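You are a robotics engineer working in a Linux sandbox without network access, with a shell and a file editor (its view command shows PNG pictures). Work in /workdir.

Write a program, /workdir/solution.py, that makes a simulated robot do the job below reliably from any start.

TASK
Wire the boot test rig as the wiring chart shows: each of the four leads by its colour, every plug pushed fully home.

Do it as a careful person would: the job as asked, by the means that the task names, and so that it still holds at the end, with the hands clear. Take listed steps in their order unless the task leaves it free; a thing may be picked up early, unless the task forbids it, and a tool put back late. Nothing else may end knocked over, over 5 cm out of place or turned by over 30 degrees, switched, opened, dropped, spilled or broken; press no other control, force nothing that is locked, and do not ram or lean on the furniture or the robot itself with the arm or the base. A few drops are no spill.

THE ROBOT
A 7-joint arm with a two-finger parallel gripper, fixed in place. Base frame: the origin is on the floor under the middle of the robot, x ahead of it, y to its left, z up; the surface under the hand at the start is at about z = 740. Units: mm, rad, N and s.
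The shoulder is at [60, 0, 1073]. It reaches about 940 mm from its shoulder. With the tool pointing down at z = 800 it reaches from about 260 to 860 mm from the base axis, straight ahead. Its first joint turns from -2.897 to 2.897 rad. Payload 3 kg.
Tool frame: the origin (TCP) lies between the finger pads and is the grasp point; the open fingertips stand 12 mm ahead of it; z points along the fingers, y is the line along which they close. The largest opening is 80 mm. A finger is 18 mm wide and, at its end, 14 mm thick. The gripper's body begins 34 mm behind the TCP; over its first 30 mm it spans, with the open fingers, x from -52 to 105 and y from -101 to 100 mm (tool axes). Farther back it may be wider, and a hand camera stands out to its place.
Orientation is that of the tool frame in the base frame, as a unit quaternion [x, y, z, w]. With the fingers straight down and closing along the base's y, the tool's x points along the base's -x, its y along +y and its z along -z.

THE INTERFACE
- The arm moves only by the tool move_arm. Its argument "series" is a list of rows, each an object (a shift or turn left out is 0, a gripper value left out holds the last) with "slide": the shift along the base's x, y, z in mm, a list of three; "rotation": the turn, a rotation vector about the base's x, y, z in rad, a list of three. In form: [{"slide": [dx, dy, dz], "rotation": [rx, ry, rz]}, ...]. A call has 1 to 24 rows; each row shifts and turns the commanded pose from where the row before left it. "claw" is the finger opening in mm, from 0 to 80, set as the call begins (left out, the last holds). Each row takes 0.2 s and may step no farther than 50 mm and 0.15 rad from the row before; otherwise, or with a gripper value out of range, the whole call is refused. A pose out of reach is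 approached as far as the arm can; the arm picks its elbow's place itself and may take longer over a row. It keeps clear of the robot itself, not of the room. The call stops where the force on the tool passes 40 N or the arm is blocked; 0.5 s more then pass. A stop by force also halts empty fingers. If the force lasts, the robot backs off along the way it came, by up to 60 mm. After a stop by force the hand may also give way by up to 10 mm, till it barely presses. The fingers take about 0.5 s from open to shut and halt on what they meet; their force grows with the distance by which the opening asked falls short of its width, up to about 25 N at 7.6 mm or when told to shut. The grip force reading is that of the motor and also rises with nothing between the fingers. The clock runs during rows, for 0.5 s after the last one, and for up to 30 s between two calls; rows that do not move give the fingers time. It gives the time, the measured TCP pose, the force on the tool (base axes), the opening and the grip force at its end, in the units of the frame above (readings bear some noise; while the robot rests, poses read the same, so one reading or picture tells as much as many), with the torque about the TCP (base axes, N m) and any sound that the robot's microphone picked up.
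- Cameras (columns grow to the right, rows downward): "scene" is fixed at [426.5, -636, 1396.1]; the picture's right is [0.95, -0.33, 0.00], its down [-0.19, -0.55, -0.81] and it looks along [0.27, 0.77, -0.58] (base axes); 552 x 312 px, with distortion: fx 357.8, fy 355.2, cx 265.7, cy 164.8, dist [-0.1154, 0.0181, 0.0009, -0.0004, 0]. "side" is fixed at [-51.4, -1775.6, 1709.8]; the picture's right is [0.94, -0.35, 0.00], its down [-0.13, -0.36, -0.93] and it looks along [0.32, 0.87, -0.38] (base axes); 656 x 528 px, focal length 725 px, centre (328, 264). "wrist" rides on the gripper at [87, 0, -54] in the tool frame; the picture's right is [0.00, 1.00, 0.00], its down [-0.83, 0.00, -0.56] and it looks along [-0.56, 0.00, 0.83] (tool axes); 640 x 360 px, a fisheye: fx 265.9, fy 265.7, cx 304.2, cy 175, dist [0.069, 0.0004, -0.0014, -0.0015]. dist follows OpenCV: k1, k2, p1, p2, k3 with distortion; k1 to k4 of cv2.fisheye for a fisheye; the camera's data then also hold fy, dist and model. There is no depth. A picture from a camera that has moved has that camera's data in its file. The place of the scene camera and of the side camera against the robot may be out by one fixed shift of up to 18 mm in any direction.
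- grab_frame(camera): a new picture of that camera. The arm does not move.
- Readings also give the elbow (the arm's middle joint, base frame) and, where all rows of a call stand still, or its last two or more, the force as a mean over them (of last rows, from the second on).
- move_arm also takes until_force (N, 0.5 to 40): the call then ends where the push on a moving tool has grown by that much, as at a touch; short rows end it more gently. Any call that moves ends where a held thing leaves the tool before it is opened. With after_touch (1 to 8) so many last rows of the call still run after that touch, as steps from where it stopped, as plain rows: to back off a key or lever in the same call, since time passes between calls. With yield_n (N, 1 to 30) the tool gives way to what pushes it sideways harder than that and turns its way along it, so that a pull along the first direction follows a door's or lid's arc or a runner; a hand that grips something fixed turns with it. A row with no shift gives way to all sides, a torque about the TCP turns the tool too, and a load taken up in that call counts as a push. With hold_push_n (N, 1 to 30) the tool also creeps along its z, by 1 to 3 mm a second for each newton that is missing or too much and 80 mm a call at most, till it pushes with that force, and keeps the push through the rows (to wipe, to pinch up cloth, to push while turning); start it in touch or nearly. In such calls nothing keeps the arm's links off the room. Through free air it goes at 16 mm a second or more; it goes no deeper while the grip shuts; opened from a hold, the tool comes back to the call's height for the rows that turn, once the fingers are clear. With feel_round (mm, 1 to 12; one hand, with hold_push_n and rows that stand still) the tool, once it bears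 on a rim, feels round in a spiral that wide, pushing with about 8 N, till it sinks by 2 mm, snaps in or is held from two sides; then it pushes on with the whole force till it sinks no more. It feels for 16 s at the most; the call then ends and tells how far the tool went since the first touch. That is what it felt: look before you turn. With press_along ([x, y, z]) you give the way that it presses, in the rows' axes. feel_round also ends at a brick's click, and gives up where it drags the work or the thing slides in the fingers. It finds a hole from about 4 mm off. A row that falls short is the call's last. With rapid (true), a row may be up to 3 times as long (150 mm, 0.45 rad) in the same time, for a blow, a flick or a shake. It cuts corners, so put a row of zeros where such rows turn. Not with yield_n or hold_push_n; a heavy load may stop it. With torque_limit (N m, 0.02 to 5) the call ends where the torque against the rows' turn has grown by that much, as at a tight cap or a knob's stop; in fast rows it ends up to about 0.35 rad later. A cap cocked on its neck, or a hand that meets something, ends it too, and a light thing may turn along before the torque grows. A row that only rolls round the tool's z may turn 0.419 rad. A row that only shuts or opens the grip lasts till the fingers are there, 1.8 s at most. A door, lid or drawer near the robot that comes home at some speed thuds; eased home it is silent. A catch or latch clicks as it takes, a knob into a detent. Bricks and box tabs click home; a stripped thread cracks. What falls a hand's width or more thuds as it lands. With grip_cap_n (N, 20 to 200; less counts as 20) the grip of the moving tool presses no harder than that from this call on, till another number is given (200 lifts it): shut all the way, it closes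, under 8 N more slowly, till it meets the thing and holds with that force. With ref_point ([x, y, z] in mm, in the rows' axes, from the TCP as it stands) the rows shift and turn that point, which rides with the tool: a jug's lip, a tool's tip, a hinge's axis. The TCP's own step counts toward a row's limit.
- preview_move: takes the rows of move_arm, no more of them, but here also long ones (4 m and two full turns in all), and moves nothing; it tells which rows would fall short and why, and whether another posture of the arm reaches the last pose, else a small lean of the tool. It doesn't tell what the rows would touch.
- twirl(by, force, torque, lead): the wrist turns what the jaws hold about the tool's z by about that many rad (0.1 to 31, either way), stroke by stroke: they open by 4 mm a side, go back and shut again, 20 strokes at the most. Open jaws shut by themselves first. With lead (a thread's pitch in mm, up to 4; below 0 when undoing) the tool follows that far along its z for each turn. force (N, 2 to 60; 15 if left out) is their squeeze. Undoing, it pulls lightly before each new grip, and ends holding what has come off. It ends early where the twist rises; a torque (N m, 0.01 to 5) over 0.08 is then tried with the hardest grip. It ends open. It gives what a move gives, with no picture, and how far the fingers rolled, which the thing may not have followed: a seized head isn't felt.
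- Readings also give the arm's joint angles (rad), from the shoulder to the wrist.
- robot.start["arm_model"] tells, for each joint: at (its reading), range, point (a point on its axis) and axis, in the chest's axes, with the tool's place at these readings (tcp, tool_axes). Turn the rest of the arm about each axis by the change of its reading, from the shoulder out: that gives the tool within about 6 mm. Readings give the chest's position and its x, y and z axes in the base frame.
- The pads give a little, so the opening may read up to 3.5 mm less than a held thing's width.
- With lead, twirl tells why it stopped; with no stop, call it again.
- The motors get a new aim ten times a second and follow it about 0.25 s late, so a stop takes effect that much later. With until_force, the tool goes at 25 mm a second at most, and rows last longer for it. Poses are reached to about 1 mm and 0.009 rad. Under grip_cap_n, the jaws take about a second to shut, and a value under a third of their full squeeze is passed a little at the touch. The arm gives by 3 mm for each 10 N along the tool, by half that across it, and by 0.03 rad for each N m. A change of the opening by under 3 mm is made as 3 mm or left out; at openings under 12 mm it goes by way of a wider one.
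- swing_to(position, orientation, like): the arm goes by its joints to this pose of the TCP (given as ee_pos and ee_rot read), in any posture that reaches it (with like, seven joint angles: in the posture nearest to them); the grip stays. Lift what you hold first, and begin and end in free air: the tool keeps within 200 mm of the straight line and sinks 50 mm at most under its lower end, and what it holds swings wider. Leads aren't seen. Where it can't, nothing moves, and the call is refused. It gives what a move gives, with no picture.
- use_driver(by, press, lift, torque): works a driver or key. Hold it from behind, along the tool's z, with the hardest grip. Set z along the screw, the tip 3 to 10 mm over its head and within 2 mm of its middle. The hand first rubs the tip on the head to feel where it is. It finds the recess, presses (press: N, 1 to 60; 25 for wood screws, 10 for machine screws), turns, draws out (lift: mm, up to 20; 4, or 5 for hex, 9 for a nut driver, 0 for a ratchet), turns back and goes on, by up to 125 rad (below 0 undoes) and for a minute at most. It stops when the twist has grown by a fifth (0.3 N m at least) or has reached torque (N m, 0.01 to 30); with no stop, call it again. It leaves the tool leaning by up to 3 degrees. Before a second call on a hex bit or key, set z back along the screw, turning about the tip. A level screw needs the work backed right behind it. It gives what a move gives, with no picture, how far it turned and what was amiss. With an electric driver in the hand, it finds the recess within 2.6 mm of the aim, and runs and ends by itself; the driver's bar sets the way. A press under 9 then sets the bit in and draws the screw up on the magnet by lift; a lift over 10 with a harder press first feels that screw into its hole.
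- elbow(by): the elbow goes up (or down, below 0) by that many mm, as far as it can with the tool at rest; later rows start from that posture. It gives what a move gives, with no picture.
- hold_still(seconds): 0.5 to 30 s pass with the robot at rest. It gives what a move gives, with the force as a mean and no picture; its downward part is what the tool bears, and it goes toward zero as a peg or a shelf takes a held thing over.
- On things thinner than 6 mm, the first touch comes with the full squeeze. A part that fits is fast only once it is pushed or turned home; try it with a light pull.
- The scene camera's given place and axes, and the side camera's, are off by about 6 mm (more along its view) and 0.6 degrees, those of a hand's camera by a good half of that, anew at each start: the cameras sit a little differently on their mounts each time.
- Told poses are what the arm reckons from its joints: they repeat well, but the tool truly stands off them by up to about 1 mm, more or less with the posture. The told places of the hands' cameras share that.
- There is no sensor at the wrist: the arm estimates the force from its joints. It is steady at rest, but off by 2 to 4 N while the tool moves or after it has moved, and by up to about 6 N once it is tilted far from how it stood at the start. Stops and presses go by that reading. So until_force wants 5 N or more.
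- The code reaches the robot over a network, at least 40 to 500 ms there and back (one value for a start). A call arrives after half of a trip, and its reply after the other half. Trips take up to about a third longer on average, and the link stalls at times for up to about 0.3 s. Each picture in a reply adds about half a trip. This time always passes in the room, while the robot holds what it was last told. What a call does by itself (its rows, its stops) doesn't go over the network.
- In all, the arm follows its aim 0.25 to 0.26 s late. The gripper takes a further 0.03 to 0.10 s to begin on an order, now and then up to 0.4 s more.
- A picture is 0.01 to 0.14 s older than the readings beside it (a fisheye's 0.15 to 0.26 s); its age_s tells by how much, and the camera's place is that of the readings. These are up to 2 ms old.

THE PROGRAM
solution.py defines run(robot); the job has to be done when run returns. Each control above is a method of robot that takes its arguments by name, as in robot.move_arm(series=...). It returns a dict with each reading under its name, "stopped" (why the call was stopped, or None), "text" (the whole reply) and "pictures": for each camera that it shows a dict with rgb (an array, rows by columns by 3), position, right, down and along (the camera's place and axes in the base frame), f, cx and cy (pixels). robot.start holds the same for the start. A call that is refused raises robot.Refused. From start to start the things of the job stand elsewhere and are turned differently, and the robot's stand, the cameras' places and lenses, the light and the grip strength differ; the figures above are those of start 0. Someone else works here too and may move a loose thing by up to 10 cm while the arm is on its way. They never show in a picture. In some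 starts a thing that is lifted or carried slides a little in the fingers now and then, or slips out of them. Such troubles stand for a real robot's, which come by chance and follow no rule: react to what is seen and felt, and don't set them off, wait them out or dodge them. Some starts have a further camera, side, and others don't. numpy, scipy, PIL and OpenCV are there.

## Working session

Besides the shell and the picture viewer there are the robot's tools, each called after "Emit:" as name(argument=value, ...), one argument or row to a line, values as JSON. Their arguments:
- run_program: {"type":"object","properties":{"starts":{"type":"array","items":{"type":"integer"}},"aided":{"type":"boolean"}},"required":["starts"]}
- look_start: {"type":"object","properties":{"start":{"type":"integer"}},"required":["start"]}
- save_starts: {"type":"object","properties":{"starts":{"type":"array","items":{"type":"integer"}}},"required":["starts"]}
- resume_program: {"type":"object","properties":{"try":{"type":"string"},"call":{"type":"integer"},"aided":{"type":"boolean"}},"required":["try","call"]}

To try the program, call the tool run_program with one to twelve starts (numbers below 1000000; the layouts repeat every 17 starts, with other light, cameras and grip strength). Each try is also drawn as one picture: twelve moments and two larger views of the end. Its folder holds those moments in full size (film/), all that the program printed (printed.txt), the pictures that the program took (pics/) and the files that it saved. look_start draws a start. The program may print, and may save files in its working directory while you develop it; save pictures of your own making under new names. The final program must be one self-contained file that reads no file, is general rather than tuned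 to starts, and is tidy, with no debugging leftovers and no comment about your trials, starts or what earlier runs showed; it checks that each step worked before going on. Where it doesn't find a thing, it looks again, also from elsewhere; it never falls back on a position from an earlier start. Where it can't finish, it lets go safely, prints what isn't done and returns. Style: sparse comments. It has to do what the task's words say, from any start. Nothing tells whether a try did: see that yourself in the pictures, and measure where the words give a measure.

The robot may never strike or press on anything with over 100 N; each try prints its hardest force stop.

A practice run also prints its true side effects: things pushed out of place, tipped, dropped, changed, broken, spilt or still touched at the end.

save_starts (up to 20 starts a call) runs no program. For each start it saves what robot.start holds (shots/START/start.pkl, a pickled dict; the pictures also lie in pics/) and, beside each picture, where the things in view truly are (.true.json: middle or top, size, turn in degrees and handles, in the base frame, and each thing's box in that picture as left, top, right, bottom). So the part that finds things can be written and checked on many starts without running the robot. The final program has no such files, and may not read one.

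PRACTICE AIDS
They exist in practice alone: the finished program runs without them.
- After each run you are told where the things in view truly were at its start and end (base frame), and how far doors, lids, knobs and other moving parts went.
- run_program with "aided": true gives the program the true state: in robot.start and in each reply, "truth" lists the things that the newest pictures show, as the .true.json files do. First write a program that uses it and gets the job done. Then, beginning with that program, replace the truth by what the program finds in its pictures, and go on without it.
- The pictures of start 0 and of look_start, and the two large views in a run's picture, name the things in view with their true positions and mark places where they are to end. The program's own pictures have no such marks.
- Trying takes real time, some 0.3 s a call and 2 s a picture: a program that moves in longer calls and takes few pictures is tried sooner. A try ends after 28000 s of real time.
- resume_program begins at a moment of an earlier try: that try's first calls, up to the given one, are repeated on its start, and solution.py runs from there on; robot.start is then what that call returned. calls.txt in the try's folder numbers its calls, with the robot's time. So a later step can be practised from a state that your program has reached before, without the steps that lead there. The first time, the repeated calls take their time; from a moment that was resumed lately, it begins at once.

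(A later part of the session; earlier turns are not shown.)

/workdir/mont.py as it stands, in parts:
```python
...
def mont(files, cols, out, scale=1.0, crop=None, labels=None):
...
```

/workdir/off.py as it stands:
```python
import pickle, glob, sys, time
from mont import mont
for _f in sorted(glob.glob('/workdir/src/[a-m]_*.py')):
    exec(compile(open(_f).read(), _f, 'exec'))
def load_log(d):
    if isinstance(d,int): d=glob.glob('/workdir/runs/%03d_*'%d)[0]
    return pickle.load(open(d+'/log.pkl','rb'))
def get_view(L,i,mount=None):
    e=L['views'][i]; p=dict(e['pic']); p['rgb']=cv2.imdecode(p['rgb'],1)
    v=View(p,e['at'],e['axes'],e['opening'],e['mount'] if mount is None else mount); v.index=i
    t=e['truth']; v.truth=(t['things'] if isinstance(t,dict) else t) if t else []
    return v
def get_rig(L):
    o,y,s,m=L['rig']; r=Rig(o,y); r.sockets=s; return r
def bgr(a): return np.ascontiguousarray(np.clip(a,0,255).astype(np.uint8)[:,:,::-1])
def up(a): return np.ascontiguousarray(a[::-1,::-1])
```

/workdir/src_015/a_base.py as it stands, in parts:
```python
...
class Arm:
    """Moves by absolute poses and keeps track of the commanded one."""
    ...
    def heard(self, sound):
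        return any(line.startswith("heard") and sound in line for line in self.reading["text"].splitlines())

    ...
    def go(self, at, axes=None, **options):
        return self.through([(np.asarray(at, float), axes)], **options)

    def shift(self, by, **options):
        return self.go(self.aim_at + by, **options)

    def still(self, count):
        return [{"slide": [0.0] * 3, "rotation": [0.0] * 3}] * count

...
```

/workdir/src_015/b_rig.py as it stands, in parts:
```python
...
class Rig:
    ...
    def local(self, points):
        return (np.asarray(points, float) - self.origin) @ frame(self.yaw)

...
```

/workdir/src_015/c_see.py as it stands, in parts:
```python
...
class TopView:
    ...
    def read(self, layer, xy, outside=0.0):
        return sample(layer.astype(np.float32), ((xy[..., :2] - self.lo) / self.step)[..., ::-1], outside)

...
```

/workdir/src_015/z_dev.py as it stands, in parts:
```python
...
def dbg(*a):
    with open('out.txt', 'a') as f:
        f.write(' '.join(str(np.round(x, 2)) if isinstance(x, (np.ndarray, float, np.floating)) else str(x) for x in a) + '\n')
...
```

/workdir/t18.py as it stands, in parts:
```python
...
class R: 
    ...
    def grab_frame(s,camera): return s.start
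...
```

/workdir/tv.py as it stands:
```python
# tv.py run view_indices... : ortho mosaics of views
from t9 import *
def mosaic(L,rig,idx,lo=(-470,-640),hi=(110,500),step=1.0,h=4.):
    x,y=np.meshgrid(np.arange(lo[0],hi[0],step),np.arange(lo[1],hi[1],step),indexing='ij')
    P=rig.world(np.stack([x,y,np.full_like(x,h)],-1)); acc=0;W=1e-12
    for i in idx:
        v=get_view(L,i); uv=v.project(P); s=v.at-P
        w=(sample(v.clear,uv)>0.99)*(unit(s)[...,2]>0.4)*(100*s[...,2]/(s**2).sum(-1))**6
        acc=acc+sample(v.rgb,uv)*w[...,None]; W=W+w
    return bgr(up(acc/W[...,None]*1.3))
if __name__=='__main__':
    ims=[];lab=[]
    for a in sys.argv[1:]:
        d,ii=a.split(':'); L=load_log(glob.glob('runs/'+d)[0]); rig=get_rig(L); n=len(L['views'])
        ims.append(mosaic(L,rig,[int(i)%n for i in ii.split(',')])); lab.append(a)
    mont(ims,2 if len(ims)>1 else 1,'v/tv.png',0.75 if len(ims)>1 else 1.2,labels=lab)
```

View /workdir/v/tv.png

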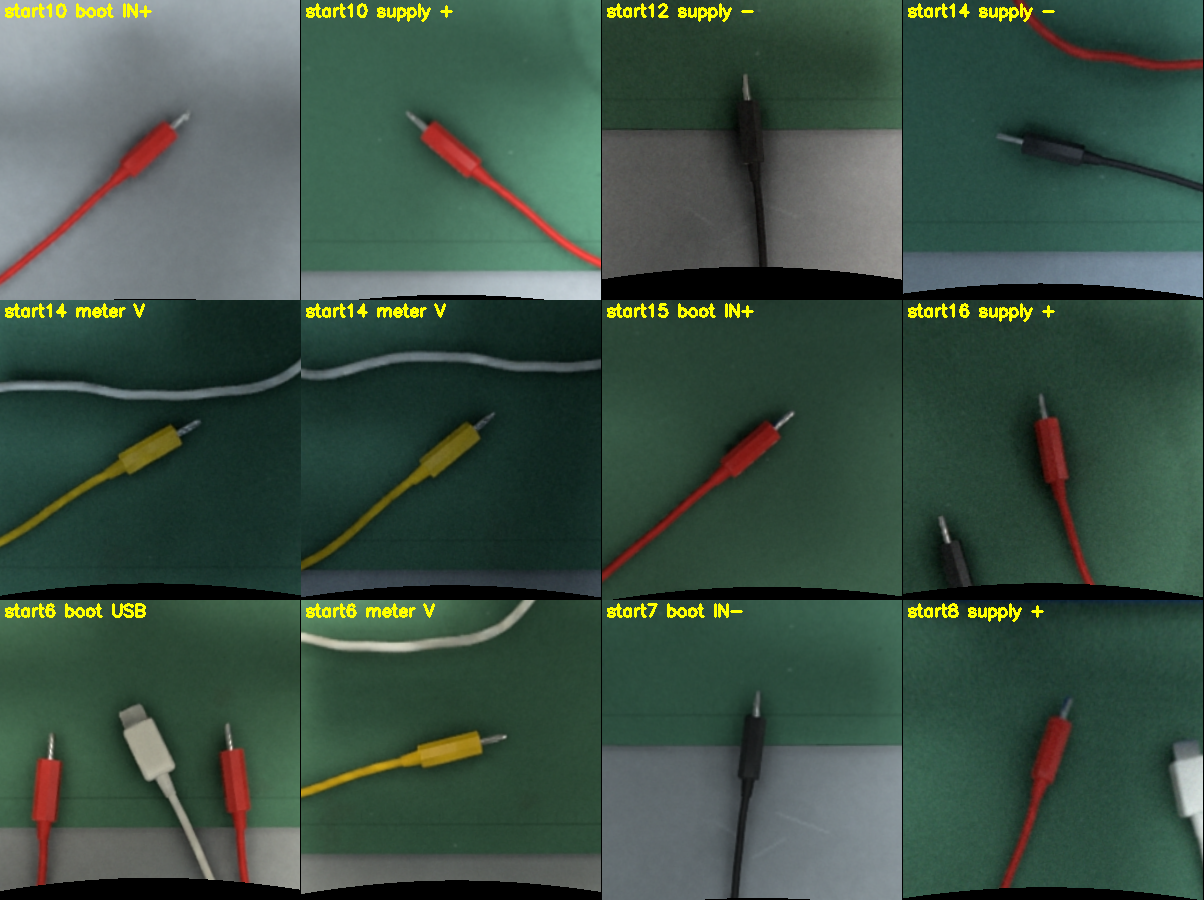

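```bash
cd /workdir && grep -n -B12 -A6 'INSERT.*False' runs/015_start14/out.txt | cut -c1-260 | head -70
```

```text
195-      look 36
196-STATE t 289.6 5 {'b': ([(-173, 223, 77, 0.8)], 306, True)}
197-      swing t 292.2 [602.6, 379.1, 927.5] True q [0.5, 0.6, 0.1, 1.6, 0.1, 1.2, 0.5]
198-      move t 294.1 [602.9, 379.3, 836.4] [ -0. -12.   0.] F [-2.5, -0.7, 0.0] w 80.0 0.0 True {'claw': 80.0} [] q [0.5, 0.7, 0.1, 1.6, 0.1, 1.0, 0.5]
199-      look 37
200-   TAKE black [-173.47  221.76] 76.85 0.86 to supply -
201-      move t 299.2 [554.5, 367.2, 765.4] [77. 31.  0.] F [-0.6, -0.3, 0.4] w 20.3 0.1 True {'claw': 20.5} [] q [-0.1, 0.9, 0.6, 2.1, -0.1, -0.0, -0.9]
202-      move t 301.2 [555.0, 366.9, 757.8] [77. 31.  0.] F [-1.1, -1.0, 0.3] w 20.3 0.0 True {'until_force': 6.0} [] q [-0.1, 0.9, 0.6, 2.1, -0.1, -0.1, -0.9]
203-   touch 0.78 0.0 False
204-      move t 302.4 [555.1, 366.8, 758.0] [77. 31.  0.] F [-1.6, -0.5, 0.6] w 9.9 29.7 True {'claw': 0.0} [] q [-0.1, 0.9, 0.6, 2.1, -0.1, -0.1, -0.9]
205-      move t 306.3 [682.0, 320.3, 794.5] [-0. 31.  0.] F [-1.0, 0.4, 0.1] w 9.9 29.8 True {} [] q [1.1, 0.9, -0.5, 1.9, 0.6, 0.1, 0.2]
206-      move t 310.0 [701.6, 321.0, 793.8] [ 0. 30.  0.] F [-5.7, 0.1, 2.8] w 9.9 30.0 False {'until_force': 21.0} ['stopped in row 16: the force on the tool changed by as much as was asked; t'] q [1.0, 0.9, -0.5, 1.8, 0.6, 0.1, 0.2]
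207:   INSERT black supply - False [ 6.7   0.32 -0.94]
208-      move t 311.4 [698.9, 320.5, 794.0] [-0. 31.  0.] F [1.8, 1.1, -0.3] w 9.8 30.4 True {} [] q [1.0, 0.9, -0.5, 1.8, 0.6, 0.1, 0.2]
209-      move t 320.5 [702.0, 320.2, 796.8] [ 1. 30. -1.] F [-5.4, 1.3, 0.6] w 9.8 30.5 False {'hold_push_n': 26.0, 'feel_round': 6.0} ['the tool went since the first touch: [1.6, -0.6, 3.0]', 'stopped in row 3: it sank and bears again, or is held from two si
210-   FEEL black supply - False [ 7.1  -0.48  2.06]
211-      move t 322.1 [677.4, 319.8, 796.9] [ 1. 30. -1.] F [0.2, 1.0, -0.6] w 9.8 29.9 True {} [] q [1.1, 0.9, -0.5, 1.9, 0.6, 0.1, 0.2]
212-      move t 325.1 [558.9, 298.8, 760.3] [38. 31.  0.] F [-1.5, 0.0, 0.5] w 9.8 29.8 True {} [] q [0.3, 0.7, 0.2, 2.3, 0.1, -0.4, -0.3]
213-      move t 326.3 [558.8, 298.8, 760.2] [38. 31.  0.] F [-1.6, 0.2, 0.6] w 20.8 0.0 True {'claw': 20.5} [] q [0.3, 0.7, 0.2, 2.3, 0.1, -0.4, -0.3]
--
269-STATE t 409.5 7 {'y': ([(-150, -241, -61, 0.78)], 394, True)}
270-      swing t 412.1 [626.5, -86.1, 927.0] True q [-0.1, 0.4, -0.0, 1.9, -0.0, 1.1, -0.1]
271-      move t 414.0 [626.3, -85.4, 836.0] [  0. -12.  -0.] F [0.5, -0.3, 0.8] w 80.0 0.0 True {'claw': 80.0} [] q [-0.1, 0.5, -0.0, 2.0, -0.0, 0.9, -0.1]
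272-      look 44
273-   TAKE yellow [-149.62 -240.09] -60.29 0.93 to meter V
274-      move t 418.3 [576.0, -75.8, 764.9] [-60.  21.  -0.] F [-0.9, 1.9, -2.0] w 20.8 0.2 True {'claw': 20.5} [] q [0.5, 0.6, -0.6, 2.4, -0.2, 0.0, 1.3]
275-      move t 420.3 [575.9, -76.3, 758.1] [-60.  21.  -0.] F [-1.2, 1.4, 2.0] w 20.8 0.0 True {'until_force': 6.0} [] q [0.5, 0.6, -0.6, 2.4, -0.2, 0.0, 1.3]
276-   touch 1.57 0.0 False
277-      move t 421.6 [575.9, -76.3, 758.0] [-60.  21.  -0.] F [-1.1, 1.2, 1.7] w 9.8 29.7 True {'claw': 0.0} [] q [0.5, 0.6, -0.6, 2.4, -0.2, 0.0, 1.3]
278-      move t 422.6 [563.1, -75.8, 760.6] [-60.  21.  -0.] F [-0.1, 0.8, 0.0] w 9.8 30.9 True {} [] q [0.5, 0.6, -0.6, 2.4, -0.2, 0.0, 1.3]
279-      move t 425.8 [682.5, -67.4, 794.1] [ 0. 21.  0.] F [-2.1, 0.4, 3.0] w 9.6 30.2 True {} [] q [-0.3, 0.6, 0.2, 2.1, -0.5, 0.0, 0.2]
280-      move t 429.2 [701.1, -67.0, 793.7] [ 0. 21.  0.] F [-3.1, 0.2, -0.7] w 9.6 29.9 False {'until_force': 21.0} ['stopped in row 14: the force on the tool changed by as much as was asked; t'] q [-0.3, 0.7, 0.2, 2.0, -0.4, 0.1, 0.2]
281:   INSERT yellow meter V False [ 6.49 -0.07 -0.64]
282-      move t 430.6 [697.7, -66.7, 793.5] [ 0. 21. -0.] F [1.4, -2.0, -1.2] w 9.6 29.7 True {} [] q [-0.3, 0.7, 0.2, 2.1, -0.5, 0.1, 0.2]
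283-      move t 436.7 [704.6, -67.3, 794.9] [ 0. 20.  0.] F [-0.8, 0.2, -0.4] w 9.6 30.1 False {'hold_push_n': 26.0, 'feel_round': 6.0} ['the tool went since the first touch: [5.3, -0.4, 1.6]', 'stopped in row 3: the force on the tool passed its limit at 40 N
284-   FEEL yellow meter V False [ 9.99 -0.37  0.56]
285-      move t 438.4 [679.2, -67.0, 794.5] [ 0. 20.  0.] F [-0.7, 0.5, 1.5] w 9.6 30.0 True {} [] q [-0.4, 0.6, 0.2, 2.1, -0.4, 0.1, 0.2]
286-      move t 441.6 [559.5, -32.1, 758.7] [-51.  21.   0.] F [1.2, 2.9, 1.2] w 9.6 30.1 True {} [] q [0.6, 0.6, -0.6, 2.5, -0.2, -0.1, 1.2]
287-      move t 442.8 [559.4, -32.1, 758.8] [-51.  21.   0.] F [1.4, 3.0, 1.0] w 20.6 0.1 True {'claw': 20.5} [] q [0.6, 0.6, -0.6, 2.5, -0.2, -0.1, 1.2]
--
293-STATE t 449.1 7 {'y': ([(-164, -196, -52, 0.9)], 388, True)}
294-      swing t 451.1 [611.5, -40.9, 927.3] True q [-0.0, 0.3, -0.0, 2.0, -0.0, 1.0, -0.1]
295-      move t 453.0 [611.5, -40.6, 835.9] [  0. -12.  -0.] F [-0.7, 0.2, 1.2] w 80.0 0.0 True {'claw': 80.0} [] q [-0.0, 0.5, -0.0, 2.0, -0.0, 0.8, -0.1]
296-      look 46
297-   TAKE yellow [-163.75 -195.62] -51.15 0.94 to meter V
298-      move t 457.1 [561.1, -32.2, 765.0] [-51.  21.  -0.] F [-1.6, 0.0, 1.8] w 20.6 0.1 True {'claw': 20.5} [] q [0.6, 0.6, -0.6, 2.5, -0.2, -0.0, 1.2]
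299-      move t 459.1 [561.5, -32.8, 757.4] [-51.  21.  -0.] F [-0.3, 0.9, 0.8] w 20.6 0.0 True {'until_force': 6.0} [] q [0.6, 0.6, -0.6, 2.5, -0.2, -0.1, 1.2]
300-   touch 0.87 0.0 False
301-      move t 460.3 [561.5, -32.8, 757.4] [-51.  21.  -0.] F [-0.9, 0.8, 0.6] w 9.9 30.5 True {'claw': 0.0} [] q [0.6, 0.6, -0.6, 2.5, -0.2, -0.1, 1.2]
302-      move t 461.3 [559.7, -32.8, 760.0] [-51.  21.  -0.] F [-2.1, 0.0, 0.9] w 9.9 30.5 True {} [] q [0.6, 0.6, -0.6, 2.5, -0.2, -0.1, 1.2]
303-      move t 464.4 [684.0, -67.2, 794.1] [ 0. 21. -0.] F [-1.3, 1.2, 0.9] w 9.9 30.1 True {} [] q [-0.3, 0.6, 0.2, 2.1, -0.5, 0.0, 0.2]
304-      move t 467.9 [702.2, -66.8, 793.4] [ 0. 21. -0.] F [-4.4, 0.0, 2.4] w 9.9 29.6 False {'until_force': 21.0} ['stopped in row 15: the force on the tool changed by as much as was asked; t'] q [-0.4, 0.7, 0.2, 2.0, -0.5, 0.1, 0.3]
305:   INSERT yellow meter V False [ 7.59  0.13 -0.94]
306-      move t 469.3 [698.7, -66.8, 793.2] [ 0. 21. -0.] F [0.1, -0.6, -0.2] w 9.9 29.4 True {} [] q [-0.4, 0.7, 0.2, 2.1, -0.5, 0.1, 0.3]
307-      move t 486.5 [702.6, -66.6, 795.2] [ 1. 19. -1.] F [-14.1, 0.1, 4.1] w 9.9 29.7 True {'hold_push_n': 26.0, 'feel_round': 6.0} ['the tool went since the first touch: [2.0, 0.4, 1.8]'] q [-0.3, 0.7, 0.2, 2.0, -0.5, 0.1, 0.3]
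308-   FEEL yellow meter V False [7.99 0.33 0.86]
309-      move t 488.1 [681.8, -67.3, 795.3] [ 1. 20. -1.] F [0.7, 0.3, 1.2] w 9.9 30.3 False {} [] q [-0.3, 0.6, 0.2, 2.1, -0.5, 0.1, 0.3]
310-      move t 491.5 [575.1, -76.0, 759.1] [-60.  21.  -0.] F [-0.9, -0.7, 1.1] w 9.9 29.8 True {} [] q [0.5, 0.6, -0.6, 2.4, -0.3, 0.0, 1.3]
311-      move t 492.5 [575.2, -76.0, 759.2] [-60.  21.  -0.] F [-0.6, -0.6, 1.5] w 21.0 0.1 True {'claw': 20.5} [] q [0.5, 0.6, -0.6, 2.4, -0.3, 0.0, 1.3]
```

```bash
cd /workdir && cat src/x_exp.py; cat t9.py; grep -n '30[5-9]\.\|31[0-2]\.' runs/015_start14/calls.txt | cut -c1-140 | head; grep -n '42[2-9]\.\|46[0-9]\.' runs/015_start14/calls.txt | cut -c1-140 | head -20; ls runs/015_start14 | head -20
```

```text
def run(robot):
    arm = Arm(robot)
    rig = Rig((730,255,742),0.0)
    hand = Hand(arm, rig)
    def swing(at,yaw,pitch):
        p,a=hand.pose(at,yaw,np.radians(pitch)); az=np.arctan2(p[1],p[0]-60)
        t0=_tm.time()
        try:
            r=robot.swing_to(position=p.tolist(),orientation=Rotation.from_matrix(a).as_quat().tolist(),like=[az,0.4,0,2.0,0,1.0,az-yaw])
        except robot.Refused as e:
            dbg('refused',at,e); return
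        arm.reading=r; arm.aim_at,arm.aim=p,a
        dbg('swing',at,r['time'],hand.at,np.round(r['joint angles'],1).tolist(),r['stopped'],'real',_tm.time()-t0, r['text'].split('\n')[0][:80])
    for x,y in [(-125, -430), (-125, 20), (-125, 260), (-125,400), (-290, 260), (-290, -70), (-330,-255), (-290, -400),(-125,-430)]:
        swing((x,y,190),0,-12)
    arm.go(rig.world((-60,-430,120)),tool_axes(0,np.radians(30)),claw=10.)
    for pitch,z in ((45,45),(38,32),(34,24)):
        arm.go(rig.world((-60,-430,z)),tool_axes(0,np.radians(pitch)))
        arm.shift(-30*UP,step=2,until_force=6.)
        dbg('camera',pitch,hand.at)
        arm.shift(30*UP)
    arm.go(rig.world((-80,-430,190)),tool_axes(0,np.radians(0)))
    swing((-100,211,190),0,20)
    for pitch in (25,29,32,35):
        arm.go(rig.world((-40,235,53)),tool_axes(0,np.radians(pitch)))
        arm.shift(np.array([30,0,0]),step=2,until_force=6.)
        dbg('box',pitch,hand.at)
        arm.shift(np.array([-20,0,0]))
    r=robot.preview_move(series=[{"slide":[0,300,0],"rotation":[0,0,1.5]},{"slide":[0,0,0],"rotation":[0,0,1.5]}])
    dbg({k:v for k,v in r.items()})
    r=robot.preview_move(series=[{"slide":[-20,0,0]}])
    dbg({k:v for k,v in r.items()})
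from off import *
import sys
dirs=sorted(glob.glob('runs/00[89]_*')+glob.glob('runs/010_*'),key=lambda d:int(d.split('start')[1])%17)
def ortho(views,rig,z=5,res=1.0,xr=(-320,120),yr=(-480,400)):
    xs=np.arange(xr[1],xr[0],-res); ys=np.arange(yr[1],yr[0],-res)
    X,Y=np.meshgrid(xs,ys,indexing='ij'); P=rig.world(np.stack([X,Y,np.full_like(X,z)],-1))
    out=np.zeros(X.shape+(3,),np.float32); best=np.full(X.shape,-9.)
    for v in views:
        uv=v.project(P); c=sample(v.clear,uv); w=unit(v.at-P)[...,2]*(c>0.99)-(c<=0.99)*9
        im=sample(v.rgb,uv); m=w>best; out[m]=im[m]; best[m]=w[m]
    return out
if __name__=='__main__':
  ims=[];lab=[]
  for d in dirs:
    L=load_log(d); rig=get_rig(L); vs=[get_view(L,i) for i in range(7,11)]
    ims.append(bgr(ortho(vs,rig)*1.3)); lab.append(int(d.split('start')[1])%17)
  for k in range(3):
    mont(ims[6*k:6*k+6],2,'v/o%d.png'%k,0.8,labels=lab[6*k:6*k+6])
167:167 306.3 s move_arm
168:168 310.0 s move_arm
169:169 311.4 s move_arm
222:222 422.6 s move_arm
223:223 425.8 s move_arm
224:224 429.2 s move_arm
239:239 460.3 s move_arm
240:240 461.3 s move_arm
241:241 464.4 s move_arm
242:242 467.9 s move_arm
243:243 469.3 s move_arm
calls.txt
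film
film.png
log.pkl
out.txt
pics
printed.txt
solution.py
```

```bash
cd /workdir && python3 - <<'E'
from t9 import *
L=load_log('runs/015_start14')
v=get_view(L,46)
for t in v.truth:
    if 'yellow' in t['name']: print(t)
E
grep -n -B6 -A2 'did not get down' runs/015_start4/out.txt | cut -c1-230
```

```text
{'name': 'yellow lead', 'centre': [567.0, 92.0, 755.0], 'corners': [[602.0, 154.0, 762.0], [501.0, 60.0, 744.0], [552.0, -23.0, 747.0], [693.0, 131.0, 783.0]], 'top_z': 783.0}
{'name': 'yellow plug', 'centre': [717.0, 131.0, 784.0], 'size': [11.0, 11.0, 53.0], 'yaw': -90.0, 'tilt': 91, 'foot_top_z': [778.0, 789.0]}
{'name': 'yellow plug', 'centre': [567.0, -42.0, 747.0], 'size': [11.0, 11.0, 53.0], 'yaw': -141.0, 'tilt': 90, 'foot_top_z': [742.0, 753.0]}
93-   TOW [-235.   128.5] -3.44 10.5 24.5 [-225.   75.] -12.03 20
94-      swing t 140.8 [495.0, 383.4, 927.3] True q [0.7, 0.3, 0.0, 2.1, -0.0, 0.8, 0.8]
95-      move t 143.0 [495.1, 383.2, 812.2] [-3. -0. -0.] F [2.3, 1.8, 0.8] w 24.9 0.1 True {'claw': 24.5} [] q [0.7, 0.5, 0.0, 2.1, -0.0, 0.5, 0.8]
96-      move t 144.7 [494.9, 383.4, 763.2] [-3. -0. -0.] F [-1.3, 0.2, 0.5] w 24.9 0.1 True {'claw': 24.5} [] q [0.7, 0.6, 0.0, 2.1, -0.0, 0.5, 0.8]
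97-      move t 146.2 [494.0, 384.0, 761.7] [-3. -0. -0.] F [-2.0, -0.2, 2.9] w 24.9 0.0 False {'until_force': 6.0} ['stopped in row 5: the force on the tool changed by as much as was asked; th'] q [0.7, 0.6, 0.0, 2.1, -0.0, 0.4, 
98-   touch 7.72 0.0 True
99:   TROUBLE the fingers did not get down to the table
100-      move t 147.9 [494.7, 383.3, 927.0] [-3.  0.  0.] F [0.0, 0.7, 0.7] w 24.9 0.1 True {} [] q [0.7, 0.3, 0.0, 2.1, -0.0, 0.8, 0.8]
101-      swing t 149.0 [474.7, 395.4, 931.5] True q [0.7, 0.3, 0.1, 2.0, 0.1, 1.0, 0.6]
--
109-   TOW [-234.88  128.75] -2.58 10.5 24.5 [-210.  150.] 2.58 20
110-      swing t 163.9 [495.6, 382.9, 927.1] True q [0.7, 0.3, 0.0, 2.1, -0.0, 0.8, 0.8]
111-      move t 166.9 [494.8, 383.1, 812.4] [-2.  0. -0.] F [0.4, 0.8, 1.2] w 25.2 0.0 True {'claw': 24.5} [] q [0.7, 0.5, 0.0, 2.1, -0.0, 0.5, 0.8]
112-      move t 168.5 [494.9, 383.0, 762.9] [-2.  0. -0.] F [0.7, 0.1, -0.8] w 25.2 0.1 True {'claw': 24.5} [] q [0.7, 0.6, 0.0, 2.1, -0.0, 0.4, 0.8]
113-      move t 170.1 [493.9, 383.6, 762.3] [-3.  0. -0.] F [-1.8, 0.3, 2.7] w 25.2 0.1 False {'until_force': 6.0} ['stopped in row 5: the force on the tool changed by as much as was asked; th'] q [0.7, 0.6, 0.0, 2.1, -0.0, 0.4, 
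114-   touch 8.32 0.0 True
115:   TROUBLE the fingers did not get down to the table
116-      move t 171.7 [494.1, 383.1, 925.7] [-2.  0. -0.] F [-0.2, 0.9, 1.5] w 25.2 0.0 True {} [] q [0.7, 0.3, 0.0, 2.1, -0.0, 0.8, 0.8]
117-      swing t 173.0 [487.4, 453.0, 930.7] True q [0.7, 0.5, 0.1, 1.8, 0.1, 1.1, 0.7]
--
125-   TOW [-235.5   128.25] -4.58 10.5 24.5 [-240.   75.] -12.41 20
126-      swing t 188.5 [494.7, 382.1, 926.7] True q [0.7, 0.3, 0.0, 2.1, -0.0, 0.8, 0.8]
127-      move t 191.3 [494.6, 382.4, 812.6] [-5. -0.  0.] F [1.3, 1.5, -0.2] w 24.6 0.1 True {'claw': 24.5} [] q [0.7, 0.5, 0.0, 2.1, -0.0, 0.5, 0.8]
128-      move t 193.0 [494.1, 382.7, 763.3] [-5. -0. -0.] F [1.4, 0.0, -0.5] w 24.6 0.1 True {'claw': 24.5} [] q [0.7, 0.6, 0.0, 2.1, -0.0, 0.4, 0.8]
129-      move t 194.6 [493.7, 383.2, 761.5] [-5. -0. -0.] F [-0.8, 0.3, 1.8] w 24.6 0.0 False {'until_force': 6.0} ['stopped in row 5: the force on the tool changed by as much as was asked; th'] q [0.7, 0.6, 0.0, 2.1, -0.0, 0.4, 
130-   touch 7.52 0.0 True
131:   TROUBLE the fingers did not get down to the table
132-      move t 196.2 [494.5, 382.8, 925.8] [-5. -0. -0.] F [0.7, -0.2, -1.4] w 24.6 0.1 True {} [] q [0.7, 0.3, 0.0, 2.1, -0.0, 0.8, 0.8]
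133-      swing t 197.3 [463.8, 394.8, 931.4] True q [0.7, 0.3, 0.1, 2.0, 0.1, 1.0, 0.7]
```

```bash
cd /workdir && sed -n 84,93p runs/015_start4/out.txt | cut -c1-200; sed -n 133,160p runs/015_start4/out.txt | grep -v '^      [ms]' | cut -c1-200; python3 - <<'E'
from tv import *
import re
d='runs/015_start4'
L=load_log(d); rig=get_rig(L)
lines=open(d+'/out.txt').read().split('\n')
idx=[int(l.split()[1]) for l in lines[:93] if l.startswith('      look')][-1]
print(idx)
v=get_view(L,idx)
for t in v.truth:
    if 'plug' in t['name']: print(t['name'],rig.local(t['centre']).round(0),t['yaw'],t.get('tilt'))
at=np.array([-235,128.])
mont([mosaic(L,rig,[idx],at-100,at+100,0.4),mosaic(L,rig,[idx+1],at-100,at+100,0.4)],2,'v/tv.png',1.0,labels=['a','b'])
E
```

```text
      move t 122.4 [440.1, 230.6, 927.3] [-64.  -0.  -0.] F [0.2, 0.1, 0.5] w 17.7 0.1 True {} [] q [0.6, -0.1, -0.1, 2.6, -0.0, 0.6, 1.7]
      swing t 125.0 [471.4, 183.8, 931.7] True q [0.6, 0.0, -0.2, 2.4, 0.1, 0.9, 0.3]
      move t 126.8 [471.4, 183.9, 931.8] [ -0. -12.   0.] F [2.3, 1.0, 0.4] w 79.5 0.1 True {'claw': 80.0} [] q [0.6, 0.0, -0.2, 2.4, 0.1, 0.9, 0.3]
      look 21
      swing t 130.9 [625.2, 17.0, 931.1] True q [0.0, 0.3, -0.0, 2.0, 0.0, 1.1, 0.0]
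      look 22
      swing t 136.0 [467.6, 435.3, 930.8] True q [0.7, 0.4, 0.1, 1.9, 0.1, 1.0, 0.7]
      look 23
STATE t 136.0 0 {'r': ([(-237, -48, -32, 0.73), (-206, 101, -18, 0.65)], 366, True), 'b': ([(-193, 210, -12, 0.73), (-235, 128, -3, 0.66)], 348, True), 'y': ([(-31, -287, 12, 0.8), (-92, -144, 7, 0.74
   TOW [-235.   128.5] -3.44 10.5 24.5 [-225.   75.] -12.03 20
      look 30
      look 31
      look 32
STATE t 205.9 0 {'r': ([(-237, -48, -32, 0.72), (-205, 102, -17, 0.7)], 366, True), 'b': ([(-193, 210, -11, 0.8), (-236, 129, -3, 0.69)], 346, True), 'y': ([(-31, -286, 13, 0.77), (-92, -143, 8, 0.74)
   TOW [-242.49  129.01] -3.15 10.5 24.5 [-156.46   62.69] -19.42 20
   touch 2.22 0.0 False
   SHIFT black [-150.   60.] -22.57
      look 33
      look 34
STATE t 230.1 0 {'r': ([(-203, 116, -6, 0.74), (-237, -49, -34, 0.72)], 364, True), 'b': ([(-187, 215, 12, 0.78), (-148, 60, -16, 0.73)], 352, True), 'y': ([(-32, -287, 12, 0.77), (-92, -144, 7, 0.77)
      look 35
23
red plug [-206.  101.    5.] -108.0 90
red plug [-235.  -50.    5.] -123.0 92
black plug [-193.  209.    5.] -102.0 90
black plug [-233.  128.    5.] -92.0 92
yellow plug [ -91. -144.    5.] -84.0 90
yellow plug [ -32. -285.    5.] -76.0 90
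white plug [-260.   22.    3.] -101.0 90
white plug [-182. -175.    4.] -111.0 90
```

View /workdir/v/tv.png

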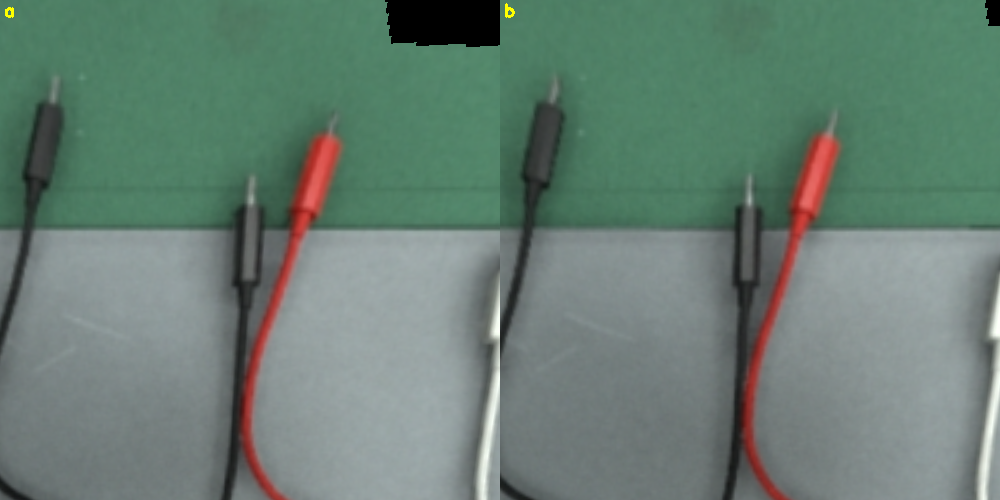

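```bash
cd /workdir && cp solution.py solution_015.py && cat > src/x_jam.py <<'E'
def run(robot):
    arm = Arm(robot)
    def show(tag):
        r = robot.grab_frame(camera="wrist")
        tip = arm.at
        ts = [t for t in r['truth'] if 'plug' in t['name'] and np.linalg.norm(np.array(t['centre']) - tip) < 30]
        dbg(tag, arm.at, arm.reading['wrist_force'], arm.reading['moment'], [(t['centre'], t['yaw'], t['tilt'], t['foot_top_z']) for t in ts])
    show('start')
    ahead = np.array([1., 0, 0])
    arm.shift(9 * ahead, step=3)
    show('near')
    for i in range(16):
        ok = arm.shift(1.2 * ahead, rest=2)
        show('step')
        if arm.heard('snap') or not ok or abs(arm.reading['wrist_force'][0]) > 30:
            break
E
./build.sh src/a_base.py src/x_jam.py src/z_dev.py
```

```text
(no output)
```

Emit:
resume_program(
  try="015_start14",
  call=241,
  aided=true,
)

```text
start 14: the program ran to its end; ended at 484 s after 30 calls; force stops 1, the hardest at 40 N; side effects: rig yellow lead b is still touched; picture: runs/016_start14/film.png
truly, at the start (base frame, mm): red lead middle [588.0, 240.0, 744.0]; red plug middle [685.0, 304.0, 747.0], turned -91.0 degrees; red plug middle [684.0, 174.0, 747.0], turned -91.0 degrees; black lead middle [537.0, 376.0, 744.0]; black plug middle [608.0, 459.0, 747.0], turned -71.0 degrees; black plug middle [643.0, 354.0, 747.0], turned -71.0 degrees; yellow lead middle [501.0, -109.0, 743.0]; yellow plug middle [625.0, -104.0, 747.0], turned -125.0 degrees; yellow plug middle [538.0, -227.0, 747.0], turned -125.0 degrees; white lead middle [521.0, 178.0, 744.0]; white plug middle [647.0, 244.0, 747.0], turned -106.0 degrees; white plug middle [590.0, 53.0, 746.0], turned -107.0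 degrees
truly, at the end (base frame, mm): red lead middle [628.0, 319.0, 767.0]; red plug middle [717.0, 410.0, 784.0], turned -90.0 degrees; red plug middle [717.0, 227.0, 784.0], turned -90.0 degrees; black lead middle [627.0, 250.0, 769.0]; black plug middle [717.0, 320.0, 784.0], turned -91.0 degrees; black plug middle [717.0, 179.0, 784.0], turned -90.0 degrees; yellow lead middle [624.0, 33.0, 766.0]; yellow plug middle [717.0, 131.0, 784.0], turned -90.0 degrees; yellow plug middle [713.0, -67.0, 784.0], turned -90.0 degrees; white lead middle [628.0, -50.0, 762.0]; white plug middle [715.0, 83.0, 784.0], turned -90.0 degrees; white plug middle [715.0, -185.0, 784.0], turned -90.0 degrees; stock carton middle [943.0, -423.0, 785.0], turned 0.0 degrees; stock carton middle [945.0, -420.0, 755.0], turned -2.0 degrees
```

```bash
cd /workdir && grep -v '^      ' runs/016_start14/out.txt | cut -c1-220
```

```text
start [683.9 -67.  793.8] [-1.3, 1.2, 0.9] [-0.2, -0.18, -0.15] [([695.0, -67.0, 785.0], -90.0, 90, [779.0, 791.0])]
near [692.5 -67.3 793.5] [-3.5, 0.7, 1.0] [-0.15, -0.35, -0.06] [([703.0, -67.0, 784.0], -90.0, 90, [779.0, 790.0])]
step [693.2 -67.  793.4] [-3.3, 0.6, 0.7] [-0.13, -0.35, -0.04] [([704.0, -67.0, 784.0], -90.0, 90, [779.0, 790.0])]
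step [694.7 -67.1 793.5] [-3.0, 0.7, 0.6] [-0.16, -0.28, -0.04] [([705.0, -67.0, 784.0], -90.0, 90, [779.0, 790.0])]
step [695.5 -67.2 793.2] [-3.4, 1.9, 0.2] [-0.11, -0.15, 0.0] [([706.0, -67.0, 784.0], -90.0, 90, [778.0, 790.0])]
step [695.9 -67.2 793.3] [-5.0, 2.0, 0.6] [-0.15, -0.16, -0.04] [([707.0, -67.0, 784.0], -90.0, 89, [778.0, 790.0])]
step [697.1 -66.7 793.2] [-6.4, 1.1, -0.4] [-0.16, -0.1, -0.02] [([708.0, -67.0, 784.0], -90.0, 89, [778.0, 790.0])]
step [697.5 -67.  793.4] [-7.1, 0.4, 0.7] [-0.06, -0.15, 0.03] [([708.0, -67.0, 784.0], -90.0, 90, [778.0, 790.0])]
step [700.3 -66.9 793.2] [-6.5, 0.3, 0.2] [-0.01, -0.19, 0.06] [([711.0, -67.0, 784.0], -90.0, 89, [778.0, 790.0])]
step [700.5 -67.  793.1] [-7.3, 0.7, 2.5] [0.0, -0.16, 0.04] [([711.0, -67.0, 784.0], -90.0, 90, [778.0, 790.0])]
step [700.9 -66.8 793.5] [-10.7, 0.3, 3.1] [-0.01, -0.19, 0.02] [([712.0, -67.0, 784.0], -90.0, 89, [778.0, 790.0])]
step [701.8 -67.2 793.3] [-12.6, 1.4, 3.5] [0.03, -0.14, 0.1] [([712.0, -67.0, 784.0], -90.0, 89, [778.0, 790.0])]
step [702.  -67.2 793.3] [-14.4, 1.1, 3.9] [0.2, -0.2, 0.12] [([713.0, -67.0, 784.0], -90.0, 90, [778.0, 790.0])]
step [702.2 -67.2 793.2] [-16.3, 0.4, 2.9] [-0.05, -0.33, 0.08] [([713.0, -67.0, 784.0], -90.0, 90, [778.0, 790.0])]
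step [702.5 -67.1 793.1] [-20.1, 2.7, 5.4] [-0.16, -0.34, 0.17] [([713.0, -67.0, 784.0], -90.0, 90, [778.0, 790.0])]
real 49.28 cpu 1.02
```

```bash
cd /workdir && grep '^      m' runs/016_start14/out.txt | tail -5 | cut -c1-260; grep -h -A1 'until_force.: 21' runs/015_*/out.txt | grep -B1 'INSERT.*True' | grep -o "F \[[^]]*\]\|stopped in row [0-9]*: [a-z ]*\|heard[^']*" | paste - - - | shuf -n 15 --random-source=/bin/ls
```

```text
      move t 478.5 [700.9, -66.8, 793.5] [-0. 21. -0.] F [-10.7, 0.3, 3.1] w 9.9 29.4 True {} [] q [-0.3, 0.7, 0.2, 2.0, -0.5, 0.1, 0.2]
      move t 479.9 [701.8, -67.2, 793.3] [ 0. 21. -0.] F [-12.6, 1.4, 3.5] w 9.9 30.7 True {} [] q [-0.4, 0.7, 0.2, 2.0, -0.5, 0.1, 0.3]
      move t 481.2 [702.0, -67.2, 793.3] [ 0. 21. -0.] F [-14.4, 1.1, 3.9] w 9.9 30.0 True {} [] q [-0.4, 0.7, 0.2, 2.0, -0.5, 0.1, 0.3]
      move t 482.6 [702.2, -67.2, 793.2] [ 0. 21.  0.] F [-16.3, 0.4, 2.9] w 9.9 30.0 True {} [] q [-0.4, 0.7, 0.2, 2.0, -0.5, 0.1, 0.3]
      move t 484.0 [702.5, -67.1, 793.1] [ 0. 21. -0.] F [-20.1, 2.7, 5.4] w 9.9 30.1 False {} [] q [-0.4, 0.7, 0.2, 2.0, -0.5, 0.1, 0.3]
F [2.8, 0.9, -0.6]	heard: snap	stopped in row 16: the force on the tool changed by as much as was asked
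F [-1.7, 1.3, 0.8]	heard: snap	stopped in row 16: the force on the tool changed by as much as was asked
F [-0.2, -1.2, 0.8]	heard: snap	stopped in row 16: the force on the tool changed by as much as was asked
F [-5.5, -1.0, 1.1]	heard: snap	stopped in row 18: the force on the tool changed by as much as was asked
F [-3.0, -4.0, -0.1]	heard: snap	stopped in row 16: the force on the tool changed by as much as was asked
F [-2.1, -0.7, 0.4]	heard: snap	stopped in row 17: the force on the tool changed by as much as was asked
F [-0.9, -0.3, -1.1]	heard: snap	stopped in row 17: the force on the tool changed by as much as was asked
F [-3.5, 0.9, 0.0]	heard: snap	stopped in row 17: the force on the tool changed by as much as was asked
F [-3.6, -3.6, 2.4]	heard: snap	stopped in row 18: the force on the tool changed by as much as was asked
F [-1.3, -2.0, 2.1]	heard: snap	stopped in row 16: the force on the tool changed by as much as was asked
F [-2.3, 1.9, 0.1]	heard: snap	stopped in row 17: the force on the tool changed by as much as was asked
F [-1.7, -1.0, 0.6]	heard: snap	stopped in row 17: the force on the tool changed by as much as was asked
F [-2.4, -2.3, -2.0]	heard: snap	stopped in row 16: the force on the tool changed by as much as was asked
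F [-3.7, 0.6, 0.5]	heard: snap	stopped in row 16: the force on the tool changed by as much as was asked
F [-1.4, 0.4, 0.7]	heard: snap	stopped in row 16: the force on the tool changed by as much as was asked
```

```bash
cd /workdir && cat > src/x_jam.py <<'E'
def run(robot):
    arm = Arm(robot)
    def show(tag):
        r = robot.grab_frame(camera="wrist")
        tip = arm.at
        ts = [t for t in r['truth'] if 'plug' in t['name'] and np.linalg.norm(np.array(t['centre']) - tip) < 30]
        dbg(tag, arm.at, arm.reading['wrist_force'], arm.heard('snap'), [(t['centre'], t['yaw'], t['tilt'], t['foot_top_z']) for t in ts])
    show('start')
    ahead = np.array([1., 0, 0])
    arm.shift(46 * ahead, step=2, until_force=29.0)
    show('pushed')
E
./build.sh src/a_base.py src/x_jam.py src/z_dev.py
for s in 7 16 6 10; do echo == $s; grep -B2 'INSERT.*False' runs/015_start$s/out.txt | grep -v 'until_force' | cut -c1-60 | while read l; do t=$(echo "$l" | grep -o 'move t [0-9.]*' | cut -d' ' -f3); [ -n "$t" ] && grep " $t s" runs/015_start$s/calls.txt || echo $l; done; done
```

```text
== 7
117 205.3 s move_arm
INSERT black boot IN- False [ 8.18 -0.09 -0.37]
== 16
85 157.4 s move_arm
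INSERT red supply + False [7.98 0.42 0.34]
== 6
78 126.2 s move_arm
INSERT white boot USB False [ 2.8 -0.48 -2.33]
--
262 491.5 s move_arm
INSERT yellow meter V False [ 4.95 0.23 -1.34]
== 10
207 399.9 s move_arm
INSERT red boot IN+ False [ 7.72 0.03 -0.8 ]
--
264 515.9 s move_arm
INSERT red supply + False [8.08 0.38 0.13]
```

Emit:
resume_program(
  try="015_start14",
  call=241,
  aided=true,
)

```text
start 14: the program ran to its end; ended at 469 s after 4 calls; force stops 1, the hardest at 40 N; side effects: rig yellow lead b is still touched; picture: runs/017_start14/film.png
truly, at the start (base frame, mm): red lead middle [588.0, 240.0, 744.0]; red plug middle [685.0, 304.0, 747.0], turned -91.0 degrees; red plug middle [684.0, 174.0, 747.0], turned -91.0 degrees; black lead middle [537.0, 376.0, 744.0]; black plug middle [608.0, 459.0, 747.0], turned -71.0 degrees; black plug middle [643.0, 354.0, 747.0], turned -71.0 degrees; yellow lead middle [501.0, -109.0, 743.0]; yellow plug middle [625.0, -104.0, 747.0], turned -125.0 degrees; yellow plug middle [538.0, -227.0, 747.0], turned -125.0 degrees; white lead middle [521.0, 178.0, 744.0]; white plug middle [647.0, 244.0, 747.0], turned -106.0 degrees; white plug middle [590.0, 53.0, 746.0], turned -107.0 degrees
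truly, at the end (base frame, mm): red lead middle [628.0, 319.0, 767.0]; red plug middle [717.0, 410.0, 784.0], turned -90.0 degrees; red plug middle [717.0, 227.0, 784.0], turned -90.0 degrees; black lead middle [627.0, 250.0, 769.0]; black plug middle [717.0, 320.0, 784.0], turned -91.0 degrees; black plug middle [717.0, 179.0, 784.0], turned -90.0 degrees; yellow lead middle [625.0, 32.0, 767.0]; yellow plug middle [717.0, 131.0, 784.0], turned -90.0 degrees; yellow plug middle [716.0, -67.0, 785.0], turned -90.0 degrees; white lead middle [628.0, -50.0, 762.0]; white plug middle [715.0, 83.0, 784.0], turned -90.0 degrees; white plug middle [715.0, -185.0, 784.0], turned -90.0 degrees; stock carton middle [943.0, -423.0, 785.0], turned 0.0 degrees; stock carton middle [945.0, -420.0, 755.0], turned -2.0 degrees
```

```bash
cd /workdir && cut -c1-260 runs/017_start14/out.txt
```

```text
start [683.9 -67.  793.8] [-1.3, 1.2, 0.9] False [([695.0, -67.0, 785.0], -90.0, 90, [779.0, 791.0])]
      move t 468.4 [705.1, -67.0, 793.9] [ 0. 22. -0.] F [-3.6, 0.9, 3.2] w 9.9 30.4 False {'until_force': 29.0} ['stopped in row 16: the force on the tool passed its limit at 40 N (the read'] q [-0.4, 0.7, 0.2, 2.0, -0.5, 0.1, 0.3]
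pushed [705.1 -67.  793.9] [-3.6, 0.9, 3.2] False [([716.0, -67.0, 785.0], -90.0, 89, [778.0, 791.0])]
real 10.89 cpu 0.52
```

Emit:
resume_program(
  try="015_start7",
  call=117,
  aided=true,
)

```text
start 7: the program ran to its end; ended at 209 s after 4 calls; force stops 0; side effects: rig black lead b is still touched; picture: runs/018_start7/film.png
truly, at the start (base frame, mm): red lead middle [572.0, 326.0, 745.0]; red plug middle [673.0, 383.0, 747.0], turned -93.0 degrees; red plug middle [663.0, 254.0, 747.0], turned -95.0 degrees; black lead middle [505.0, 529.0, 744.0]; black plug middle [611.0, 555.0, 747.0], turned -107.0 degrees; black plug middle [579.0, 449.0, 747.0], turned -107.0 degrees; yellow lead middle [582.0, -2.0, 744.0]; yellow plug middle [706.0, -2.0, 747.0], turned -127.0 degrees; yellow plug middle [615.0, -121.0, 747.0], turned -127.0 degrees; white lead middle [580.0, 210.0, 744.0]; white plug middle [672.0, 320.0, 746.0], turned -84.0 degrees; white plug middle [692.0, 121.0, 746.0], turned -84.0 degrees
truly, at the end (base frame, mm): red lead middle [628.0, 419.0, 768.0]; red plug middle [717.0, 510.0, 784.0], turned -90.0 degrees; red plug middle [717.0, 327.0, 784.0], turned -90.0 degrees; black lead middle [584.0, 333.0, 757.0]; black plug middle [584.0, 471.0, 747.0], turned -25.0 degrees; black plug middle [715.0, 279.0, 783.0], turned -90.0 degrees; yellow lead middle [407.0, 86.0, 744.0]; yellow plug middle [526.0, 74.0, 748.0], turned -127.0 degrees; yellow plug middle [454.0, -14.0, 745.0], turned -118.0 degrees; white lead middle [454.0, 223.0, 743.0]; white plug middle [570.0, 352.0, 746.0], turned -67.0 degrees; white plug middle [532.0, 122.0, 747.0], turned -86.0 degrees
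```

Emit:
resume_program(
  try="015_start16",
  call=85,
  aided=true,
)

```text
start 16: the program ran to its end; ended at 163 s after 4 calls; force stops 0; side effects: rig red lead a is still touched; picture: runs/019_start16/film.png
truly, at the start (base frame, mm): red lead middle [520.0, 308.0, 745.0]; red plug middle [595.0, 395.0, 747.0], turned -75.0 degrees; red plug middle [631.0, 270.0, 747.0], turned -74.0 degrees; black lead middle [533.0, 467.0, 744.0]; black plug middle [584.0, 563.0, 747.0], turned -59.0 degrees; black plug middle [642.0, 469.0, 747.0], turned -59.0 degrees; yellow lead middle [562.0, -21.0, 744.0]; yellow plug middle [666.0, 47.0, 747.0], turned -94.0 degrees; yellow plug middle [656.0, -103.0, 747.0], turned -94.0 degrees; white lead middle [522.0, 236.0, 744.0]; white plug middle [625.0, 340.0, 746.0], turned -84.0 degrees; white plug middle [628.0, 141.0, 746.0], turned -90.0 degrees
truly, at the end (base frame, mm): red lead middle [629.0, 420.0, 768.0]; red plug middle [717.0, 511.0, 784.0], turned -91.0 degrees; red plug middle [717.0, 327.0, 784.0], turned -90.0 degrees; black lead middle [423.0, 460.0, 743.0]; black plug middle [489.0, 531.0, 745.0], turned -77.0 degrees; black plug middle [535.0, 444.0, 747.0], turned -73.0 degrees; yellow lead middle [562.0, -21.0, 744.0]; yellow plug middle [666.0, 47.0, 747.0], turned -94.0 degrees; yellow plug middle [656.0, -103.0, 747.0], turned -94.0 degrees; white lead middle [424.0, 211.0, 743.0]; white plug middle [530.0, 301.0, 746.0], turned -90.0 degrees; white plug middle [523.0, 152.0, 746.0], turned -67.0 degrees; heat tape roll middle [965.0, 720.0, 750.0], turned -90.0 degrees
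```

```bash
cd /workdir && cut -c1-260 runs/018_*/out.txt runs/019_*/out.txt
```

```text
start [681.7 279.9 793.1] [-0.2, -0.3, -0.5] False [([694.0, 279.0, 783.0], -90.0, 92, [777.0, 790.0])]
      move t 209.2 [703.2, 280.1, 792.3] [-0. 11.  0.] F [-1.3, 0.1, 0.1] w 9.5 38.2 False {'until_force': 29.0} ['stopped in row 15: the force on the tool changed by as much as was asked; t'] q [0.5, 0.8, -0.1, 1.7, -0.1, 0.5, 0.5]
pushed [703.2 280.1 792.3] [-1.3, 0.1, 0.1] False [([715.0, 279.0, 783.0], -90.0, 93, [776.0, 790.0])]
real 14.61 cpu 0.62
start [682.8 510.6 795.4] [-0.4, 0.6, -0.3] False [([694.0, 511.0, 784.0], -90.0, 90, [778.0, 789.0])]
      move t 162.5 [706.9, 510.6, 794.6] [-0. 31.  0.] F [-4.9, 1.3, -0.3] w 10.1 22.2 False {'until_force': 29.0} ['heard: snap', 'stopped in row 18: the force on the tool changed by as much as was asked; t'] q [0.9, 1.2, -0.4, 1.2, -0.1, 0.5, 1.0]
pushed [706.9 510.6 794.6] [-4.9, 1.3, -0.3] True [([717.0, 510.0, 784.0], -91.0, 91, [778.0, 790.0])]
real 18.4 cpu 0.54
```

```bash
cd /workdir && cat > src/x_jam.py <<'E'
def run(robot):
    arm = Arm(robot)
    def show(tag):
        r = robot.grab_frame(camera="wrist")
        tip = arm.at
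        ts = [t for t in r['truth'] if 'plug' in t['name'] and np.linalg.norm(np.array(t['centre']) - tip) < 30]
        dbg(tag, arm.at, arm.reading['wrist_force'], arm.heard('snap'), [(t['centre'], t['yaw'], t['tilt']) for t in ts], str(arm.reading['stopped'])[:50])
    show('start')
    ahead = np.array([1., 0, 0])
    home, axes = arm.at, arm.axes
    def rock(a, b):
        z = [0.0] * 3
        turns = [(0, a, 0), (0, -a, 0), (0, -a, 0), (0, a, 0), (0, 0, b), (0, 0, -b), (0, 0, -b), (0, 0, b)]
        rows = arm.still(3) + [dict(slide=z, rotation=list(np.array(t) / 2)) for t in turns for _ in (0, 1)] + arm.still(2)
        arm.reading = robot.move_arm(series=rows, hold_push_n=24.0, press_along=[1, 0, 0], ref_point=[30, 0, -10])
        arm.aim_at, arm.aim = arm.at, arm.axes
    for k in range(3):
        arm.shift(36 * ahead, step=2, until_force=21.0)
        show('pushed')
        if not arm.heard('snap'):
            rock(0.045, 0.03)
            show('rocked')
        arm.shift(-22 * ahead, step=4)
        arm.go(home, axes)
        show('back')
E
./build.sh src/a_base.py src/x_jam.py src/z_dev.py
```

```text
(no output)
```

Emit:
resume_program(
  try="015_start14",
  call=241,
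  aided=true,
)

```text
start 14: the program ran to its end; ended at 498 s after 23 calls; force stops 0; side effects: rig yellow lead b is still touched; picture: runs/020_start14/film.png
truly, at the start (base frame, mm): red lead middle [588.0, 240.0, 744.0]; red plug middle [685.0, 304.0, 747.0], turned -91.0 degrees; red plug middle [684.0, 174.0, 747.0], turned -91.0 degrees; black lead middle [537.0, 376.0, 744.0]; black plug middle [608.0, 459.0, 747.0], turned -71.0 degrees; black plug middle [643.0, 354.0, 747.0], turned -71.0 degrees; yellow lead middle [501.0, -109.0, 743.0]; yellow plug middle [625.0, -104.0, 747.0], turned -125.0 degrees; yellow plug middle [538.0, -227.0, 747.0], turned -125.0 degrees; white lead middle [521.0, 178.0, 744.0]; white plug middle [647.0, 244.0, 747.0], turned -106.0 degrees; white plug middle [590.0, 53.0, 746.0], turned -107.0 degrees
truly, at the end (base frame, mm): red lead middle [628.0, 319.0, 767.0]; red plug middle [717.0, 410.0, 784.0], turned -90.0 degrees; red plug middle [717.0, 227.0, 784.0], turned -90.0 degrees; black lead middle [627.0, 250.0, 769.0]; black plug middle [717.0, 320.0, 784.0], turned -91.0 degrees; black plug middle [717.0, 179.0, 784.0], turned -90.0 degrees; yellow lead middle [614.0, 36.0, 767.0]; yellow plug middle [717.0, 131.0, 784.0], turned -90.0 degrees; yellow plug middle [694.0, -67.0, 785.0], turned -90.0 degrees; white lead middle [628.0, -50.0, 762.0]; white plug middle [715.0, 83.0, 784.0], turned -90.0 degrees; white plug middle [715.0, -185.0, 784.0], turned -90.0 degrees; stock carton middle [943.0, -423.0, 785.0], turned 0.0 degrees; stock carton middle [945.0, -420.0, 755.0], turned -2.0 degrees
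```

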